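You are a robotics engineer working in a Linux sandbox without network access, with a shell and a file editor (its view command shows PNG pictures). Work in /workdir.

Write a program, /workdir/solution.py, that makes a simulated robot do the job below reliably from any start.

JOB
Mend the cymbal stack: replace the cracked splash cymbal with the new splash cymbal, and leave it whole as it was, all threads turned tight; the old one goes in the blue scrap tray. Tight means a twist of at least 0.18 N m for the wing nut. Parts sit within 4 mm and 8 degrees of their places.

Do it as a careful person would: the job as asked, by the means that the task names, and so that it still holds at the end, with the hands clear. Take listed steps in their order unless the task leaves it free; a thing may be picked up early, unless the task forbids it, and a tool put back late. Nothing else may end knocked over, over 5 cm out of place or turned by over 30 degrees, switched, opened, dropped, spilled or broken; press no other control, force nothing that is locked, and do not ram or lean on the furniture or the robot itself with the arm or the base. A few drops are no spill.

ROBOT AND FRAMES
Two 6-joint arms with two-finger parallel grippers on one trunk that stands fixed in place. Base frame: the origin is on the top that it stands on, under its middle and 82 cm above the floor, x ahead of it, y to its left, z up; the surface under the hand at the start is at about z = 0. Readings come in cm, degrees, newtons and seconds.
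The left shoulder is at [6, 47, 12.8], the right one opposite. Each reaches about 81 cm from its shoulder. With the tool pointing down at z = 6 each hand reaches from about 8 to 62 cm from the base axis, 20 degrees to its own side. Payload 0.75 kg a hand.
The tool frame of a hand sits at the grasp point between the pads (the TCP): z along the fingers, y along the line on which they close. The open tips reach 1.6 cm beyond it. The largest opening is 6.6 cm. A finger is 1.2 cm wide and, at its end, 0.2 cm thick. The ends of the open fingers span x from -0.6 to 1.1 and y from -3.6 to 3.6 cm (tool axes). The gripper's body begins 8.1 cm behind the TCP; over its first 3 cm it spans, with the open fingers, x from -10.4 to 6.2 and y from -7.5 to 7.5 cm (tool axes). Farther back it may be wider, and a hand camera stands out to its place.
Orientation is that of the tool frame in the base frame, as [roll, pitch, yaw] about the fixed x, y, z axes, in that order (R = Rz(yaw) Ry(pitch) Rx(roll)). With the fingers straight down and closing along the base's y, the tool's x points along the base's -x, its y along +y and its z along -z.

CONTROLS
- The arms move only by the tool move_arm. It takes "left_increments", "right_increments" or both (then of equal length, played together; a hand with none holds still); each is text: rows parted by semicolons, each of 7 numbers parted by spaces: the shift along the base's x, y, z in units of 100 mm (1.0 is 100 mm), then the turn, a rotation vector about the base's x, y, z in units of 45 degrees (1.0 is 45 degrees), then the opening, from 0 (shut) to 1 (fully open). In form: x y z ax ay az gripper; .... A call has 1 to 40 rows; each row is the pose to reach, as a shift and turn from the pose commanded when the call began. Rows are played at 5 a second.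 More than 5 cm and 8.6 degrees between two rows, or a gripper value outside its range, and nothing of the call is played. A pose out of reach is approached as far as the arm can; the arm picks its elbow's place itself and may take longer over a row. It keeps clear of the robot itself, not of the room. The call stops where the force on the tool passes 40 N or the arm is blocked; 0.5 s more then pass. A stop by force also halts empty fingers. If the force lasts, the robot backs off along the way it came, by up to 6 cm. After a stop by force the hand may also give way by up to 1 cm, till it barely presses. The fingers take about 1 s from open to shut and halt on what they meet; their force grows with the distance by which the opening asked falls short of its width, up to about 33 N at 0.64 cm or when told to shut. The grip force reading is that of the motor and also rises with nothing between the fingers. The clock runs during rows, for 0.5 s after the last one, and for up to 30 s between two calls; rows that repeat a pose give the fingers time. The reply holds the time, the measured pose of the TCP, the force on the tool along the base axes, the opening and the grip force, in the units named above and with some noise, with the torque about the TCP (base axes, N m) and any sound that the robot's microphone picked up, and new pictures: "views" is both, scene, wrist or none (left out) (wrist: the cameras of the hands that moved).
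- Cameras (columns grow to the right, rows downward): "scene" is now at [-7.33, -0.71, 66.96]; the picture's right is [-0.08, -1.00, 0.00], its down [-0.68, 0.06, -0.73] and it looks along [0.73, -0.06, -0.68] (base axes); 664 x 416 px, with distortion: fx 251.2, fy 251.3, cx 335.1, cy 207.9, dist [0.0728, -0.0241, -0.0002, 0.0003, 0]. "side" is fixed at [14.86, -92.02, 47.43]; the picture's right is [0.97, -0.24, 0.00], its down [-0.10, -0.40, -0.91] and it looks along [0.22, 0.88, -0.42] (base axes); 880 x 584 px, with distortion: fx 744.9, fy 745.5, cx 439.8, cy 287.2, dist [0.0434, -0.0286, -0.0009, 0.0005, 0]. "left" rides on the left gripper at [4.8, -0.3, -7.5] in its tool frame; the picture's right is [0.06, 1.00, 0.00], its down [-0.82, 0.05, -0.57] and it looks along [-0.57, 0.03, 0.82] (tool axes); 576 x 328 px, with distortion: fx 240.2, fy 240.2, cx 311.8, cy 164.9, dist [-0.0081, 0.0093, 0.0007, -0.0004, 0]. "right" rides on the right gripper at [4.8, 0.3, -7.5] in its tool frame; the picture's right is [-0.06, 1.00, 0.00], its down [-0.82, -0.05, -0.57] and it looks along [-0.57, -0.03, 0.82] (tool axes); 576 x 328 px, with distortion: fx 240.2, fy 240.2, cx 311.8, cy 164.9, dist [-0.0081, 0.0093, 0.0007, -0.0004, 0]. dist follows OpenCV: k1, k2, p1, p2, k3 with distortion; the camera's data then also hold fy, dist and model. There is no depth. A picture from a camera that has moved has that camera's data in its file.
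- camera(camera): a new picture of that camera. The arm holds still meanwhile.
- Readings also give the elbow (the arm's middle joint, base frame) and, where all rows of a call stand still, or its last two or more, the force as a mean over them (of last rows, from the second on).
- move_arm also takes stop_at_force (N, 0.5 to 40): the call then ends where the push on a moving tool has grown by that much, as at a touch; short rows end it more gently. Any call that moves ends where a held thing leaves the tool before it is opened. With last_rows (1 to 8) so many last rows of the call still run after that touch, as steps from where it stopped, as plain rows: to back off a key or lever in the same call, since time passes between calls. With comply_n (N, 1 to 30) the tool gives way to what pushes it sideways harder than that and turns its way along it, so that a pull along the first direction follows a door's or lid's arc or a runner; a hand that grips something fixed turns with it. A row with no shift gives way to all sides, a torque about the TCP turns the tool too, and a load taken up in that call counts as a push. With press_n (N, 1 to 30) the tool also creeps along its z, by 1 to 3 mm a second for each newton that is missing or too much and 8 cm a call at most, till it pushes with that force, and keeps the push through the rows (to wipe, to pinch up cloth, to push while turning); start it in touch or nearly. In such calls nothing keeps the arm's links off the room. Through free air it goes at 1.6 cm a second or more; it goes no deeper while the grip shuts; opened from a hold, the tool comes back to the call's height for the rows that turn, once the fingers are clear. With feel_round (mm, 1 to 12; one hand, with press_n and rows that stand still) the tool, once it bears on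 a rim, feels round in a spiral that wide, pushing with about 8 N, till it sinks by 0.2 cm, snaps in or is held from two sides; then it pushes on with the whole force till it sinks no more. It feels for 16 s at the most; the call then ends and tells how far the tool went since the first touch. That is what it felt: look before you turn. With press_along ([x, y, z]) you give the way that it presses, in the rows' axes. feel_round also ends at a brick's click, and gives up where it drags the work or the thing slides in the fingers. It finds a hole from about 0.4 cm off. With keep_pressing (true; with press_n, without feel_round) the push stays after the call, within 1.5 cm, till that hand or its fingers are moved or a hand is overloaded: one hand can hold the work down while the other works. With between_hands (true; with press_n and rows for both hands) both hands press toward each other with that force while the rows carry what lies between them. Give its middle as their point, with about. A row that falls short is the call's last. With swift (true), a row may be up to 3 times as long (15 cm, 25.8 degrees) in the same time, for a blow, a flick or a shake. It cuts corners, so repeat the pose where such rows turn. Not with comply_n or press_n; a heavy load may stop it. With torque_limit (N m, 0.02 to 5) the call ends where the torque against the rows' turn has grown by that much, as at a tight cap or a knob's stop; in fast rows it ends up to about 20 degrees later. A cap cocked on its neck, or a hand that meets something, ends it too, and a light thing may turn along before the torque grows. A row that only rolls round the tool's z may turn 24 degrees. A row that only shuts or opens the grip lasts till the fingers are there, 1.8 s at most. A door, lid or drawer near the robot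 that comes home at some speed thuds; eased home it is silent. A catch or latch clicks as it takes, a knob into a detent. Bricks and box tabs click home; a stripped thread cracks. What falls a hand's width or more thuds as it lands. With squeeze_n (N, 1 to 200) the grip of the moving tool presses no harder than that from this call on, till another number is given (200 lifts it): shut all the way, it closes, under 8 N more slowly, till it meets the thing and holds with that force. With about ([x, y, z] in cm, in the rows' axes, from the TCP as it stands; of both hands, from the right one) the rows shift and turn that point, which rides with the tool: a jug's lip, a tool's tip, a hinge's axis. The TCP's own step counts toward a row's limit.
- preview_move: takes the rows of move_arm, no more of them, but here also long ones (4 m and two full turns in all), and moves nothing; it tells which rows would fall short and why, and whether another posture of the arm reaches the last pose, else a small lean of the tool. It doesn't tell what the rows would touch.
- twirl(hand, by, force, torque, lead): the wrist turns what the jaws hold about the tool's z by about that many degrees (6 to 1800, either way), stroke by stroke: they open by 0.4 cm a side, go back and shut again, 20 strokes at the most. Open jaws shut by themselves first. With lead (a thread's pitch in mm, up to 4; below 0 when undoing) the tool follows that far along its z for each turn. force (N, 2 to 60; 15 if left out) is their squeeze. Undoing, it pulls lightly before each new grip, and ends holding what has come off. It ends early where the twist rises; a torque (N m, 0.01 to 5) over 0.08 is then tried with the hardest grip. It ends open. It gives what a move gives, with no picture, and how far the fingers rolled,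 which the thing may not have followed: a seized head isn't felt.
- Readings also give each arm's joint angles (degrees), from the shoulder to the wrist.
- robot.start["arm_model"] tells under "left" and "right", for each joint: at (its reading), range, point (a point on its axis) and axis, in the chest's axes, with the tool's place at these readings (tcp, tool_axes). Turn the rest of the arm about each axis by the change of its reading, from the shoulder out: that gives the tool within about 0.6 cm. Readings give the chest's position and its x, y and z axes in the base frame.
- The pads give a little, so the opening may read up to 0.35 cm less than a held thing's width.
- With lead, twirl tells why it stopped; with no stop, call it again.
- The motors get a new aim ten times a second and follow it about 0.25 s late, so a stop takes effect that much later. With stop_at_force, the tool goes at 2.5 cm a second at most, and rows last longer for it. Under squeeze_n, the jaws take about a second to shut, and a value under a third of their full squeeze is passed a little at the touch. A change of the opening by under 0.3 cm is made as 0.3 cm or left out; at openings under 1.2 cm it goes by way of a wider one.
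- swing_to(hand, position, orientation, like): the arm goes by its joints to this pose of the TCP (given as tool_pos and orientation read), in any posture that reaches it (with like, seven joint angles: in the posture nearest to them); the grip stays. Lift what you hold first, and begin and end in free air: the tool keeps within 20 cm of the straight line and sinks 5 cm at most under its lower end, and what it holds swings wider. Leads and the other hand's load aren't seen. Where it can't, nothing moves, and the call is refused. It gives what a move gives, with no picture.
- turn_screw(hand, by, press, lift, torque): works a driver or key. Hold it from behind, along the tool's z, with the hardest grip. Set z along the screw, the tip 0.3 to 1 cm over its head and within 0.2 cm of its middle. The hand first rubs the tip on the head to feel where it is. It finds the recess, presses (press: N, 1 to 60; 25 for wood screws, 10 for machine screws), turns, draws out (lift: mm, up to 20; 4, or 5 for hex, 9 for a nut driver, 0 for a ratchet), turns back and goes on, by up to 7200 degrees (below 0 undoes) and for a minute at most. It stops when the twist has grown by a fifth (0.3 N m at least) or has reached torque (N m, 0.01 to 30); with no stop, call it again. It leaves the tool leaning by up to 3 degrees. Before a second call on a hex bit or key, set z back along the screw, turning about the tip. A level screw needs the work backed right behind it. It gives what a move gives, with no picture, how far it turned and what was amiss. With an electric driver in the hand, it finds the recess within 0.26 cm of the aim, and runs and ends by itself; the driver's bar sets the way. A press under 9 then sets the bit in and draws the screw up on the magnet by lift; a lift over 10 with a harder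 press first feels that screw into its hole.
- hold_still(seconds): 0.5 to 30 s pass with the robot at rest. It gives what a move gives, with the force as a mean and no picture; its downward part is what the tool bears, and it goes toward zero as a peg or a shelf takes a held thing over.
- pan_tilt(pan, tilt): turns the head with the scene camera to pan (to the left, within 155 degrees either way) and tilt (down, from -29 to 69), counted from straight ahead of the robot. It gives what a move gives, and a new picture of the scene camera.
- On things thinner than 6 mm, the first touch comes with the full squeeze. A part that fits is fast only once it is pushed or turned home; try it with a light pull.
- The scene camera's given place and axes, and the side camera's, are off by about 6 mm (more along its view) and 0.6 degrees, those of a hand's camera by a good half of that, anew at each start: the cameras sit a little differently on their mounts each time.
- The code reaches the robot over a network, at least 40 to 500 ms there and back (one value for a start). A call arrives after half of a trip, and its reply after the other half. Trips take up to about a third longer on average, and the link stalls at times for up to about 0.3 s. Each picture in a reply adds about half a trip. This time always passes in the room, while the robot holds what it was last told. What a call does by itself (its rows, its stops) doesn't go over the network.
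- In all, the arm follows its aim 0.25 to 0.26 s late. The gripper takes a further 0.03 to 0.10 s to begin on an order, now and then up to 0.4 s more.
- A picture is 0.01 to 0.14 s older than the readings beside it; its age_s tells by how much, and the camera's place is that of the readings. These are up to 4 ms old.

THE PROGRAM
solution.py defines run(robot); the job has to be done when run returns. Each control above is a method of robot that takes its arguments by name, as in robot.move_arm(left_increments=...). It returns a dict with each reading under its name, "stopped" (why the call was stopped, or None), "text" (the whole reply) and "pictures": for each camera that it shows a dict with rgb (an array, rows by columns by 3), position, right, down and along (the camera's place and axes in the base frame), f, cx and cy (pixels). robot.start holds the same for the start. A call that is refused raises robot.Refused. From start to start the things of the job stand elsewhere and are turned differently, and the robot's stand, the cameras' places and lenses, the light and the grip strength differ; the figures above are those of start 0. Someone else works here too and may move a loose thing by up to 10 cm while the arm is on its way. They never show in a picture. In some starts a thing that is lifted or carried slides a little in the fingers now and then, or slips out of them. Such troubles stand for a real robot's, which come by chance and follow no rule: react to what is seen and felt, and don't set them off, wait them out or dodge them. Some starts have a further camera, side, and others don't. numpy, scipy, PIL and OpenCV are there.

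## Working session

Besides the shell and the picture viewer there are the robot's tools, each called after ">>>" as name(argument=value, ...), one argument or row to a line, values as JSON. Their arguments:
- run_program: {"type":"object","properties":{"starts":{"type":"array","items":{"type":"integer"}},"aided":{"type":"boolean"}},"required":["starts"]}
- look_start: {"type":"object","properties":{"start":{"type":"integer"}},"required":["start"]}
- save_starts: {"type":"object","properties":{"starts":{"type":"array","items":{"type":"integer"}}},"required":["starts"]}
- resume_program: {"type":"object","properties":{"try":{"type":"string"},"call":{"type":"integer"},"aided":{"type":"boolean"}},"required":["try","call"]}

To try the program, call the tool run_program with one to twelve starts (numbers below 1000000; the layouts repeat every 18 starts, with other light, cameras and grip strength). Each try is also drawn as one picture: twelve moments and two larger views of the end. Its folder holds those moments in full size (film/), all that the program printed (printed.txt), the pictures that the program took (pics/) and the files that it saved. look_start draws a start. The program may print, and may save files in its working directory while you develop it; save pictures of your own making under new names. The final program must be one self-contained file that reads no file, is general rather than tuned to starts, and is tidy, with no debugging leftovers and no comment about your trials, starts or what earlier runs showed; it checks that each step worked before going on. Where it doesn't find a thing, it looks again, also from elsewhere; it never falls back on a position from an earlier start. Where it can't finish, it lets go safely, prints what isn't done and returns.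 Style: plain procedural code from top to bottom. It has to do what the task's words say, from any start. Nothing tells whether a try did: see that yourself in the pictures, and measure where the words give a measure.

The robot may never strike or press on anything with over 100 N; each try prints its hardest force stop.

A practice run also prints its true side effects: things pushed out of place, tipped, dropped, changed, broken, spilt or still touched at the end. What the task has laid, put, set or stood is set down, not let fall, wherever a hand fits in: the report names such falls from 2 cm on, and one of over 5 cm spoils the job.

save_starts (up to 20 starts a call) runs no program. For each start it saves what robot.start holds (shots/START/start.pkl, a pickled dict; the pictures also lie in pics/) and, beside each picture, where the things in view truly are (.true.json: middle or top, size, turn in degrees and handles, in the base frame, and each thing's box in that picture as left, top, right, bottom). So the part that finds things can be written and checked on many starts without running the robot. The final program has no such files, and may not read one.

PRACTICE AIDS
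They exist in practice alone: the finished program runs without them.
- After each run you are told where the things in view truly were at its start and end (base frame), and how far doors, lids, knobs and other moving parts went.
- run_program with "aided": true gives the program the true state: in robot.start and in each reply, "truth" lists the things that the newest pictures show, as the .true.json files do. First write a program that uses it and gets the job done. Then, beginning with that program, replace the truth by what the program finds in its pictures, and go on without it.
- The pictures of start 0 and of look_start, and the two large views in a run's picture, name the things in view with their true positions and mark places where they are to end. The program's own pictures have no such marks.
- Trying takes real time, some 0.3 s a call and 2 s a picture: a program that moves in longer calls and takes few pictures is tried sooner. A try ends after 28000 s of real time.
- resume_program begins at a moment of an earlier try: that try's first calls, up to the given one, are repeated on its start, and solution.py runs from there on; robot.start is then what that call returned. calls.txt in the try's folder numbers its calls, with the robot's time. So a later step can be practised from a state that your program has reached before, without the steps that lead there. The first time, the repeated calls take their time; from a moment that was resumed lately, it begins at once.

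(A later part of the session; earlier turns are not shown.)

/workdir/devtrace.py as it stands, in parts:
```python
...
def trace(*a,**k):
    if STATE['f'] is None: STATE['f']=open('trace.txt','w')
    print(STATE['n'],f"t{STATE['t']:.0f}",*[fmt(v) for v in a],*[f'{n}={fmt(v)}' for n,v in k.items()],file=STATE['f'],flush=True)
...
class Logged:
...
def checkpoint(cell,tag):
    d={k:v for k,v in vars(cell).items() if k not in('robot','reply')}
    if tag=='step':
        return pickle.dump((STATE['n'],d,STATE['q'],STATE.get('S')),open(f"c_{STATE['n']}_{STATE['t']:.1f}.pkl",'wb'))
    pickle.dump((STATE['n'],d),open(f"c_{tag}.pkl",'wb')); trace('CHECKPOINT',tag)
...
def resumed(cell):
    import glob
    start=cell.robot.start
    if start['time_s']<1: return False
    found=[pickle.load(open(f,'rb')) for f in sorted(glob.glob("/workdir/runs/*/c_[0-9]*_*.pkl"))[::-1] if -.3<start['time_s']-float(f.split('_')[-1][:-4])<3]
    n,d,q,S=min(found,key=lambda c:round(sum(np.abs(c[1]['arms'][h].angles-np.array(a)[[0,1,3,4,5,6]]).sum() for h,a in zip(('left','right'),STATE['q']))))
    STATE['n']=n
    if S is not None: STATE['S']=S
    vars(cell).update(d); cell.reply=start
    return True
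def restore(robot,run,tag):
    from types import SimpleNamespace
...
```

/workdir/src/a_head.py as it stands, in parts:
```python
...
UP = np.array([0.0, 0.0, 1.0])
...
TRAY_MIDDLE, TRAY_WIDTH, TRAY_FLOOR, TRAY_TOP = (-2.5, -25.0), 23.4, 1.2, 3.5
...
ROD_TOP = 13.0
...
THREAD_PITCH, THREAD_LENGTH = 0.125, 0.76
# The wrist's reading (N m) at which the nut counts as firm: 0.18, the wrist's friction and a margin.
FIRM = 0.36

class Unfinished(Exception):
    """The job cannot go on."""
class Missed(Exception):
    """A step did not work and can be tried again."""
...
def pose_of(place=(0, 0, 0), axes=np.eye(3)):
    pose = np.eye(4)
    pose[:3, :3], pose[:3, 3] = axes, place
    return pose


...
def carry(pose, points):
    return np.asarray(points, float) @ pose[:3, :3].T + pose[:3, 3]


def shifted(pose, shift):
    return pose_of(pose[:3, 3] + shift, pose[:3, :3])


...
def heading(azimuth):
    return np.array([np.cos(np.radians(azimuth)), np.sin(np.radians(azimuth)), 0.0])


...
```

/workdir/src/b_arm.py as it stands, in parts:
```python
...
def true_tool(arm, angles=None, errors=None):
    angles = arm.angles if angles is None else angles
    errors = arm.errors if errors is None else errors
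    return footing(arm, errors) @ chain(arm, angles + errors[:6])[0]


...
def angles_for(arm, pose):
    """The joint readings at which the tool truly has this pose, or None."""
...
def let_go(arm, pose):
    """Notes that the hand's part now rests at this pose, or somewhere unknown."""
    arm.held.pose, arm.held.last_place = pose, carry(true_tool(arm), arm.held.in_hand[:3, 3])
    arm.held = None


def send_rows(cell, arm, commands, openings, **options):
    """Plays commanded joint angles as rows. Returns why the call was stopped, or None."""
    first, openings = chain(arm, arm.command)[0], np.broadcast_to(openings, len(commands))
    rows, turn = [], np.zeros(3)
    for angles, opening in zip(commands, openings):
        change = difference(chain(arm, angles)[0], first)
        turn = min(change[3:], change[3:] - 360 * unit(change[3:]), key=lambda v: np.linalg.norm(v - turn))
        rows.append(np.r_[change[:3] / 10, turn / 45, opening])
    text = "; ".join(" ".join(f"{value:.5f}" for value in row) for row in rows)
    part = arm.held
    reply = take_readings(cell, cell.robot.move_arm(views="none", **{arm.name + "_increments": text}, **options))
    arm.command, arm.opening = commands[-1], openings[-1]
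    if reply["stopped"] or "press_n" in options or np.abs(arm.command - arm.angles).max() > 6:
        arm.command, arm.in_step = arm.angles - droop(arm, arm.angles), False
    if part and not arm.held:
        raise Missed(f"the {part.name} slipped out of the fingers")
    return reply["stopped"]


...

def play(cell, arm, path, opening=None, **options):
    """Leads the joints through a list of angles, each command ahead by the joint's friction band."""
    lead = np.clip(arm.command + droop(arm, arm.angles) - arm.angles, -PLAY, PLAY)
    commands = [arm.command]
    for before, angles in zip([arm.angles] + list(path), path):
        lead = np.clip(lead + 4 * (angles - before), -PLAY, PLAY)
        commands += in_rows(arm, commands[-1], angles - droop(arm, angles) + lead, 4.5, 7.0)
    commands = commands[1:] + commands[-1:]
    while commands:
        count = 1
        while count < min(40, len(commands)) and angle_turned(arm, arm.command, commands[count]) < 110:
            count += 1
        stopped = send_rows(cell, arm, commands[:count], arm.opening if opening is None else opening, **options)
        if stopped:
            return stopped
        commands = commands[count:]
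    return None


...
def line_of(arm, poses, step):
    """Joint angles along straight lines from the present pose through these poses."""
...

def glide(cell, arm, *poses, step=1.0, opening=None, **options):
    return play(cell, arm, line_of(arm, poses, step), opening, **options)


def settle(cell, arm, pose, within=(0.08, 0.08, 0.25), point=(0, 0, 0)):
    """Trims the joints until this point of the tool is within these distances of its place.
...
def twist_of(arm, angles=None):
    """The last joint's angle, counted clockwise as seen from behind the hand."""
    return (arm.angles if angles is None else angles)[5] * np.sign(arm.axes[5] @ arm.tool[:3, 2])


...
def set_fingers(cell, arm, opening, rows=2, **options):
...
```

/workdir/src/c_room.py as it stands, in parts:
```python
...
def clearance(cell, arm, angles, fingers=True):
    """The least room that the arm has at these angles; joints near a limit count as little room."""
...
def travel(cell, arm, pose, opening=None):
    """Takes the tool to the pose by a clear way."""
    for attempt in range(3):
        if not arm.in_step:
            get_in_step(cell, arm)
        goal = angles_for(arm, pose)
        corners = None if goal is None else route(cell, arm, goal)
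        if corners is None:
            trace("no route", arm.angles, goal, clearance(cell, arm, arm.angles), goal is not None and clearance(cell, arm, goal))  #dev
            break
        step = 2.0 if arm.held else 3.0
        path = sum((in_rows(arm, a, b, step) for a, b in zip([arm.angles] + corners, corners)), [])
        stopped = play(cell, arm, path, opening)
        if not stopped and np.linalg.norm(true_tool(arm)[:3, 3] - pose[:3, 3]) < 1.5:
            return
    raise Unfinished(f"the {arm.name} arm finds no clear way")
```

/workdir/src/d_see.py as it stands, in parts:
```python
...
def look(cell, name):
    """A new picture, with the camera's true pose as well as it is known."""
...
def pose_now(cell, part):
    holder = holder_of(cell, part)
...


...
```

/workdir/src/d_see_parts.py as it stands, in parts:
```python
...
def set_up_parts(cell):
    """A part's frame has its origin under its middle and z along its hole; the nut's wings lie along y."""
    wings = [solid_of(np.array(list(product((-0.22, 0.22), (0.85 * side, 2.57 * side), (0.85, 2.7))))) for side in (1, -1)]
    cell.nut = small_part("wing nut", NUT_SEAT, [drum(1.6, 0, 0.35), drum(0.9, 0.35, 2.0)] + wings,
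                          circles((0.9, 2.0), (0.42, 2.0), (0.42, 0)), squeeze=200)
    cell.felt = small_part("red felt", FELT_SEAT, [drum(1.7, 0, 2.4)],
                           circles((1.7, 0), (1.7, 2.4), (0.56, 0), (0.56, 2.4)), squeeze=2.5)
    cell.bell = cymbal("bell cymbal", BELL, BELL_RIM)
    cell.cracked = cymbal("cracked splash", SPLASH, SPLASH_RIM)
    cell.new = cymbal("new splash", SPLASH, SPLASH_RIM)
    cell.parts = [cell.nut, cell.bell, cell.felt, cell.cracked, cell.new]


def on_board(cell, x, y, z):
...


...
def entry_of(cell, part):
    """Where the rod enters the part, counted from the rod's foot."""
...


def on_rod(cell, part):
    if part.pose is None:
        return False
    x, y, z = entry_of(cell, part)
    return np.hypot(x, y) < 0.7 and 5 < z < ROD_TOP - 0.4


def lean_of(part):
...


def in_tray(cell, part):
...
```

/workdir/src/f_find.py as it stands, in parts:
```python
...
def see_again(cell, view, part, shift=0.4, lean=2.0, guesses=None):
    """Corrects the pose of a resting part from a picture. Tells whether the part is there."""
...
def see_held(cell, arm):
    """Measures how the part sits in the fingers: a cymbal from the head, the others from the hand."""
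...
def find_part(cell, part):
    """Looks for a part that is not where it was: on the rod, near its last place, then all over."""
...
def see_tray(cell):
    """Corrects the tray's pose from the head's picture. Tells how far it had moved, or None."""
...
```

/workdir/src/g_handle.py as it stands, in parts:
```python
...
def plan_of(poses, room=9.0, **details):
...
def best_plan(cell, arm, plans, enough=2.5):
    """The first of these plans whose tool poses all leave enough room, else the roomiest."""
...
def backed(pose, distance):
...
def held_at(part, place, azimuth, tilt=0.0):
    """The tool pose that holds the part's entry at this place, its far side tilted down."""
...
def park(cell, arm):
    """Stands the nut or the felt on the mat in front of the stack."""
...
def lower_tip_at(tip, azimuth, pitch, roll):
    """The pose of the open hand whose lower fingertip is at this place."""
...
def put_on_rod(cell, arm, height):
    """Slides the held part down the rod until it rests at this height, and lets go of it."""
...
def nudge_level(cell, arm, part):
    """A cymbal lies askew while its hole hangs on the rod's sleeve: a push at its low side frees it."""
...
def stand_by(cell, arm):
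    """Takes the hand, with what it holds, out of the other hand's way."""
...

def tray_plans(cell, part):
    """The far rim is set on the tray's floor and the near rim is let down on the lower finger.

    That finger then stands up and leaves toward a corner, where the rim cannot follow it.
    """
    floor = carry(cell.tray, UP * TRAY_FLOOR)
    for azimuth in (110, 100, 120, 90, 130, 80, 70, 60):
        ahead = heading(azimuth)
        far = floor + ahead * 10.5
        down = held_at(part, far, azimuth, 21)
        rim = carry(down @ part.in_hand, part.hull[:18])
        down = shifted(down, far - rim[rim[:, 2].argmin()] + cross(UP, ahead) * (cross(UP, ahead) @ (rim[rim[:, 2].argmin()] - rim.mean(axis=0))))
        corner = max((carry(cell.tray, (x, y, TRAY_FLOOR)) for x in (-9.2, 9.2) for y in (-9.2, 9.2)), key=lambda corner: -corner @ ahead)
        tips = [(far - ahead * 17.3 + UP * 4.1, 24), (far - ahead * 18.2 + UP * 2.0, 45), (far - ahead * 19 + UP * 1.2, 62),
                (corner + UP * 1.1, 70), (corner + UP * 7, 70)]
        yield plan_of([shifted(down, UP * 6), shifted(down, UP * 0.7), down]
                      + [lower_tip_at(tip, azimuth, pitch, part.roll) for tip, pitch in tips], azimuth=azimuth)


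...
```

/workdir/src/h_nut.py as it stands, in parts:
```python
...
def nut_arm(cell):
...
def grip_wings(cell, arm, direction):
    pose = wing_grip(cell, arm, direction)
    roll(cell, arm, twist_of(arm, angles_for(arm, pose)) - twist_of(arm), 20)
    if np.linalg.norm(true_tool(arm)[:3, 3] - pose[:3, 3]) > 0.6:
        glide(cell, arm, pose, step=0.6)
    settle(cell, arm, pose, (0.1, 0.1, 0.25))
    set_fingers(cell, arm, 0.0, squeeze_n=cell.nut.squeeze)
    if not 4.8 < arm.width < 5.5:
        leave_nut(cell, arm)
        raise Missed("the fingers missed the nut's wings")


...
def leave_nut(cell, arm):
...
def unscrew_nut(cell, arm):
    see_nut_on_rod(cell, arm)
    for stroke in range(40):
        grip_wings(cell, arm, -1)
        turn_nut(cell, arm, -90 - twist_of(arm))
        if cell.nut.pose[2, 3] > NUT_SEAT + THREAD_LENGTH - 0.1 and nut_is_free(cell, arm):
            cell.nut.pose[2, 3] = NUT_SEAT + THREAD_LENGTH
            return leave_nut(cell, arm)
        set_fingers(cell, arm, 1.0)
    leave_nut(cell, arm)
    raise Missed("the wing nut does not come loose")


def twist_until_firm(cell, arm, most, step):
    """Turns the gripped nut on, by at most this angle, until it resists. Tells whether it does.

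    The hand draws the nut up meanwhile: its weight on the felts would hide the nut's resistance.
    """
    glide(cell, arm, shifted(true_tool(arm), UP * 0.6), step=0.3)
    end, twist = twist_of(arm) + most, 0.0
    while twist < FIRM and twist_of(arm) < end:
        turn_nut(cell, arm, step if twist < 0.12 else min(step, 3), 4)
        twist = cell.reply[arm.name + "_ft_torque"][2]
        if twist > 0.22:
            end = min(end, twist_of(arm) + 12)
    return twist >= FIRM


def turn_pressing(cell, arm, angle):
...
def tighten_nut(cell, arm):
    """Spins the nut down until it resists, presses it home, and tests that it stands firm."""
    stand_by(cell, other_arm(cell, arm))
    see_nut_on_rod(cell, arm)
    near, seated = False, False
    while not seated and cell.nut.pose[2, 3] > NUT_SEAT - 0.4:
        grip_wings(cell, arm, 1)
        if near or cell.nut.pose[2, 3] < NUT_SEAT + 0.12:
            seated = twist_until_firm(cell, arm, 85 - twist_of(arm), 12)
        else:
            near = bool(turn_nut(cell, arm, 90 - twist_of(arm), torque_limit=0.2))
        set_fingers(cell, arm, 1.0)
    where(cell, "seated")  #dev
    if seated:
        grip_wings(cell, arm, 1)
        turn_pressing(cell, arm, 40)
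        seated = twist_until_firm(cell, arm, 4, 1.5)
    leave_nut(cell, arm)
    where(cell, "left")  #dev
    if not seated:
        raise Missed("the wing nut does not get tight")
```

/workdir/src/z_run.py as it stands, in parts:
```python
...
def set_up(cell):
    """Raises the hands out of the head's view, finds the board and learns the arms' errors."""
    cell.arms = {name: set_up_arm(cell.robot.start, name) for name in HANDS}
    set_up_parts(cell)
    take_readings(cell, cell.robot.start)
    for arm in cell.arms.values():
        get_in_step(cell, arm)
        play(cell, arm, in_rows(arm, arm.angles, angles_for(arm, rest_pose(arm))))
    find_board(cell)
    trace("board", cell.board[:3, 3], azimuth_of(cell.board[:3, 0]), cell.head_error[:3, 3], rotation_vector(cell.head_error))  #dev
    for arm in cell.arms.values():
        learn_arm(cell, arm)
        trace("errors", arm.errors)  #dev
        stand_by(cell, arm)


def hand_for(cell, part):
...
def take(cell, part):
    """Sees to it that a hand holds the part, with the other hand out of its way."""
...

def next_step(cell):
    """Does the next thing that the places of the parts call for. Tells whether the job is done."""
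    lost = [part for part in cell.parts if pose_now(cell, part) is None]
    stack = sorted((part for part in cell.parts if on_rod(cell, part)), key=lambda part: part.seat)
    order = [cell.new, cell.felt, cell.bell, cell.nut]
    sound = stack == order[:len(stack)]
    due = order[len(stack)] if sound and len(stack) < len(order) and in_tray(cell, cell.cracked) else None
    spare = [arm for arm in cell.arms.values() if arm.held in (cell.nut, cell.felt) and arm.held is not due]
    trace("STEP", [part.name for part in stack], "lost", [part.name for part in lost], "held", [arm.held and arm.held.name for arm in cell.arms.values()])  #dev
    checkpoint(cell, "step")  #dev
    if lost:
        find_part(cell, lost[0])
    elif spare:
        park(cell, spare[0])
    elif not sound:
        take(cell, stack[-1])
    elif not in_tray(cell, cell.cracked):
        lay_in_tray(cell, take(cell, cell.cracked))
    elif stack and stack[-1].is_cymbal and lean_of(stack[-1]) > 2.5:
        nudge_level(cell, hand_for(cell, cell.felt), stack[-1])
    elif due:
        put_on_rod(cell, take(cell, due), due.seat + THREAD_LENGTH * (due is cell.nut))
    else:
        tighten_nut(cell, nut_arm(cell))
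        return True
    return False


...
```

```bash
cd /workdir && python - <<'EOF'
def sub(p,a,b,n=1):
    s=open(p).read(); assert a in s,(p,a); open(p,'w').write(s.replace(a,b) if n==0 else s.replace(a,b,n))
p='src/h_nut.py'
sub(p,'''until it resists. Tells whether it does.

    The hand draws''','''until it resists. Returns the twist then.

    The hand draws''')
sub(p,'''    while twist < FIRM and twist_of(arm) < end:''','''    while twist < FIRM + 0.08 and twist_of(arm) < end:''')
sub(p,'''        if twist > 0.22:
            end = min(end, twist_of(arm) + 12)
    return twist >= FIRM
''','''        if twist > FIRM:
            end = min(end, twist_of(arm) + 5)
    return twist
''')
sub(p,"seated = twist_until_firm(cell, arm, 85 - twist_of(arm), 12)","seated = twist_until_firm(cell, arm, 85 - twist_of(arm), 12) > FIRM")
sub(p,"seated = twist_until_firm(cell, arm, 4, 1.5)","cell.tight = twist_until_firm(cell, arm, 4, 1.5) > FIRM")
sub(p,'''    if not seated:
        raise Missed("the wing nut does not get tight")''','''    if not cell.tight:
        raise Missed("the wing nut does not get tight")''')
sub(p,'''        grip_wings(cell, arm, -1)
        turn_nut''','''        grip_wings(cell, arm, -1)
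        if cell.tight:
            cell.tight = False
            turn_pressing(cell, arm, -20)
        turn_nut''')
sub(p,'''        leave_nut(cell, arm)
        raise Missed("the fingers missed the nut's wings")''','''        leave_nut(cell, arm)
        raise Missed("the fingers missed the nut's wings")''')
sub('src/a_head.py',"FIRM = 0.36","FIRM = 0.3")
p='src/b_arm.py'
sub(p,'''def glide(cell, arm, *poses, step=1.0, opening=None, **options):
    return play(cell, arm, line_of(arm, poses, step), opening, **options)
''','''def glide(cell, arm, *poses, step=1.0, opening=None):
    if play(cell, arm, line_of(arm, poses, step), opening):
        raise Missed(f"the {arm.name} hand met something in its way")
''')
sub(p,"def play(cell, arm, path, opening=None, **options):","def play(cell, arm, path, opening=None):")
sub(p,"arm.opening if opening is None else opening, **options)","arm.opening if opening is None else opening)")
sub(p,'''if reply["stopped"] or "press_n" in options or np''','''if reply["stopped"] or np''')
sub('src/c_room.py','''raise Unfinished(f"the {arm.name} arm finds no clear way")''','''raise Missed(f"the {arm.name} arm finds no clear way")''')
p='src/d_see_parts.py'
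sub(p,'''def on_rod(cell, part):
    if part.pose is None:
        return False
    x, y, z = entry_of(cell, part)
    return np.hypot(x, y) < 0.7 and 5 < z < ROD_TOP - 0.4
''','''def round_rod(cell, part):
    x, y, z = entry_of(cell, part)
    return np.hypot(x, y) < 0.7 and 5 < z < ROD_TOP - 0.4


def on_rod(cell, part):
    return part.pose is not None and round_rod(cell, part)
''')
sub(p,'''    cell.parts = [cell.nut, cell.bell, cell.felt, cell.cracked, cell.new]
''','''    cell.parts = [cell.nut, cell.bell, cell.felt, cell.cracked, cell.new]
    cell.tight = False
''')

p='src/g_handle.py'; s=open(p).read()
i=s.index('def tray_plans')
s=s[:i]+'''def laying_plans(part, ground, headings):
    """The far rim is set on the ground and the near rim is let down on the lower finger.

    That finger then stands up and leaves toward a corner, where the rim cannot follow it.
    """
    for azimuth in headings:
        ahead, aside = heading(azimuth), heading(azimuth + 90)
        far = ground[:3, 3] + ahead * (part.radius + 0.5)
        near = far - ahead * 2 * part.radius
        down = held_at(part, far, azimuth, 21)
        rim = carry(down @ part.in_hand, part.hull[:18])
        lowest = rim[rim[:, 2].argmin()]
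        down = shifted(down, far - lowest + aside * (aside @ (lowest - rim.mean(axis=0))))
        corners = carry(ground, 0.92 * part.radius * np.array(list(product((-1, 1), (-1, 1), [0]))))
        corner = corners[(corners @ ahead).argmin()]
        tips = [(near + ahead * 2.7 + UP * 0.41 * part.radius, 24), (near + ahead * 1.8 + UP * 2.0, 45),
                (near + ahead + UP * 1.2, 62), (corner + UP * 1.1, 70), (corner + UP * 7, 70)]
        yield plan_of([shifted(down, UP * 6), shifted(down, UP * 0.7), down]
                      + [lower_tip_at(tip, azimuth, pitch, part.roll) for tip, pitch in tips],
                      azimuth=azimuth, ground=ground)


def lay_flat(cell, arm, plan):
    glide(cell, arm, plan.poses[1])
    settle(cell, arm, plan.poses[1], (0.2, 0.2, 0.2))
    glide(cell, arm, plan.poses[2], step=0.2)
    let_go(arm, plan.ground)
    set_fingers(cell, arm, 0.4)
    for pose in plan.poses[3:]:
        glide(cell, arm, pose, opening=1.0, step=0.5)
    stand_by(cell, arm)


def lay_in_tray(cell, arm):
    part = arm.held

    def plans(*headings):
        return laying_plans(part, cell.tray @ pose_of(UP * TRAY_FLOOR), headings)

    see_held(cell, arm)
    see_tray(cell)
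    plan = best_plan(cell, arm, plans(110, 100, 120, 90, 130, 80, 70, 60))
    travel(cell, arm, plan.poses[0])
    see_held(cell, arm)
    moved = see_tray(cell)
    if moved is None or moved > 1.5:
        stand_by(cell, arm)
        raise Missed("the scrap tray is not where it was")
    lay_flat(cell, arm, next(plans(plan.azimuth)))
    if not see_again(cell, look(cell, "scene"), part, 1.0, 2.0) or not in_tray(cell, part):
        raise Missed(f"the {part.name} does not lie flat in the tray")


def lay_aside(cell, arm):
    """Lays the held cymbal on the table beside the board."""
    headings = [-arm.side * turn for turn in range(-60, 121, 30)]
    grounds = [on_board(cell, x, y * arm.side, 0) for y in (50, 55) for x in (5, 10, 0, 15)]
    plan = best_plan(cell, arm, (plan for ground in grounds for plan in laying_plans(arm.held, ground, headings)))
    travel(cell, arm, plan.poses[0])
    lay_flat(cell, arm, plan)


def back_off(cell, arm):
    """After a mishap: lets go of anything on the rod, and draws the hand back from the work."""
    part = arm.held
    if part and not round_rod(cell, part):
        return
    if part:
        play(cell, arm, line_of(arm, [shifted(true_tool(arm), UP * min(0, part.seat + part.entry + 0.5 - entry_of(cell, part)[2]))], 0.3))
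        let_go(arm, None)
    if clearance(cell, arm, arm.angles) < 2.5:
        set_fingers(cell, arm, 1.0)
        for distance in (6, 4, 2):
            angles = angles_for(arm, backed(true_tool(arm), distance))
            if angles is not None and clearance(cell, arm, angles, fingers=False) > 0.3:
                return glide(cell, arm, true_tool(arm, angles), step=0.6)


'''
open(p,'w').write(s)

p='src/z_run.py'; s=open(p).read()
i=s.index('def next_step')
s=s[:i]+'''def stack_of(cell):
    return sorted((part for part in cell.parts if on_rod(cell, part)), key=lambda part: part.seat)


def things_left(cell):
    """What the job still lacks, as far as the places of the parts are known."""
    left = [f"the {part.name} is not on the rod" for part in cell.order if not on_rod(cell, part)]
    left += [f"the {part.name} lies askew" for part in stack_of(cell) if part.is_cymbal and lean_of(part) > 5]
    left += ["the cracked splash is not in the scrap tray"] * (not in_tray(cell, cell.cracked))
    return left + ["the wing nut is not tight"] * (not cell.tight)


def inspect(cell):
    """With both hands clear, looks once more at the cymbals and the tray. Tells whether all is well."""
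    for arm in cell.arms.values():
        stand_by(cell, arm)
    see_tray(cell)
    view = look(cell, "scene")
    for part in (cell.bell, cell.new, cell.cracked):
        if not see_again(cell, view, part, 0.3 if on_rod(cell, part) else 1.0):
            part.pose = None
    return not things_left(cell)


def next_step(cell):
    """Does the next thing that the places of the parts call for. Tells whether the job is done."""
    lost = [part for part in cell.parts if pose_now(cell, part) is None]
    stack = stack_of(cell)
    sound = stack == cell.order[:len(stack)] and not any(part.is_cymbal and lean_of(part) > 5 for part in stack[:-1])
    due = cell.order[len(stack)] if sound and len(stack) < 4 and in_tray(cell, cell.cracked) else None
    spare = [arm for arm in cell.arms.values() if arm.held in (cell.nut, cell.felt) and arm.held is not due]
    trace("STEP", [part.name for part in stack], "lost", [part.name for part in lost], "held", [arm.held and arm.held.name for arm in cell.arms.values()])  #dev
    checkpoint(cell, "step")  #dev
    if lost:
        find_part(cell, lost[0])
    elif spare:
        park(cell, spare[0])
    elif not sound:
        take(cell, stack[-1])
    elif not in_tray(cell, cell.cracked):
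        lay_in_tray(cell, take(cell, cell.cracked))
    elif stack and stack[-1].is_cymbal and lean_of(stack[-1]) > 2.5:
        nudge_level(cell, hand_for(cell, cell.felt), stack[-1])
    elif due:
        put_on_rod(cell, take(cell, due), due.seat + THREAD_LENGTH * (due is cell.nut))
    elif not cell.tight:
        tighten_nut(cell, nut_arm(cell))
    else:
        return inspect(cell)
    return False


def attempt(cell, action, *arguments):
    """Does the action and returns what it returns, or reports what went wrong with it."""
    try:
        return action(cell, *arguments)
    except (Missed, cell.robot.Refused) as trouble:
        print(f"Setback: {trouble}.")
        trace("MISSED", trouble)  #dev
        cell.setbacks += 1
        return None


def mend(cell):
    for step in range(80):
        setbacks = cell.setbacks
        if attempt(cell, next_step):
            return
        if cell.setbacks > 15:
            break
        if cell.setbacks > setbacks:
            for arm in cell.arms.values():
                attempt(cell, back_off, arm)
    raise Unfinished("too many steps went wrong")


def put_everything_down(cell):
    for arm, again in product(cell.arms.values(), range(3)):
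        attempt(cell, back_off, arm)
        if arm.held:
            attempt(cell, lay_aside if arm.held.is_cymbal else park, arm)
        attempt(cell, stand_by, arm)


def run(robot):
    robot = Logged(robot)  #dev
    cell = SimpleNamespace(robot=robot, setbacks=0)
    try:
        set_up(cell)
    except (Unfinished, Missed, robot.Refused) as trouble:
        print(f"Nothing is done: {trouble}.")
        return
    try:
        mend(cell)
        print("Done: the new splash is on the stack, the wing nut is tight, the cracked splash is in the tray.")
    except Unfinished as trouble:
        put_everything_down(cell)
        print(f"Stopped, because {trouble}. Not done: {'; '.join(things_left(cell)) or 'the last check'}.")
'''
s=s.replace('''    """Raises the hands out of the head's view, finds the board and learns the arms' errors."""
''','''    """Raises the hands out of the head's view, finds the board and learns the arms' errors."""
    if resumed(cell): return  #dev
''')
open(p,'w').write(s)
sub('src/d_see_parts.py','''    cell.tight = False
''','''    cell.order = [cell.new, cell.felt, cell.bell, cell.nut]
    cell.tight = False
''')
sub('devtrace.py','''    vars(cell).update(d); cell.reply=start
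''','''    vars(cell).update(d); cell.reply=start
    vars(cell).setdefault('tight',False); vars(cell).setdefault('order',[cell.new,cell.felt,cell.bell,cell.nut])
''')
EOF
./mk; python build.py src/z_run.py final /tmp/final.py; python -m pyflakes /tmp/final.py; wc -l /tmp/final.py
```

```text
1765 /tmp/final.py
python3.13: No module named pyflakes
```

```bash
cd /workdir && ls && wc -l src/*.py && cat mk
```

```text
__pycache__
build.py
dev.py
devtrace.py
empty.py
f1.py
f2.py
f3.py
f4.py
job.py
kin.py
mk
mx
old
ov.py
pics
plot.py
runs
shots
solution.py
src
start0
tools_montage.py
tr
v
vis.py
x1.py
x2.py
x3.py
x4.py
x5.py
x6.py
x7.py
x8.py
xb.py
xs.py
xt.py
xt_old.py
  128 src/a_head.py
  228 src/b_arm.py
  147 src/c_room.py
  261 src/d_see.py
   88 src/d_see_parts.py
  129 src/e_learn.py
  144 src/f_find.py
  405 src/g_handle.py
  127 src/h_nut.py
  136 src/z_run.py
 1793 total
#!/bin/bash
cd /workdir; cat xt.py src/z_run.py > /tmp/job.py; python build.py /tmp/job.py && python -c "import ast;ast.parse(open('solution.py').read())" && python -m pyflakes solution.py 2>/dev/null | grep -v "devtrace\|may be undefined"
exit 0
```

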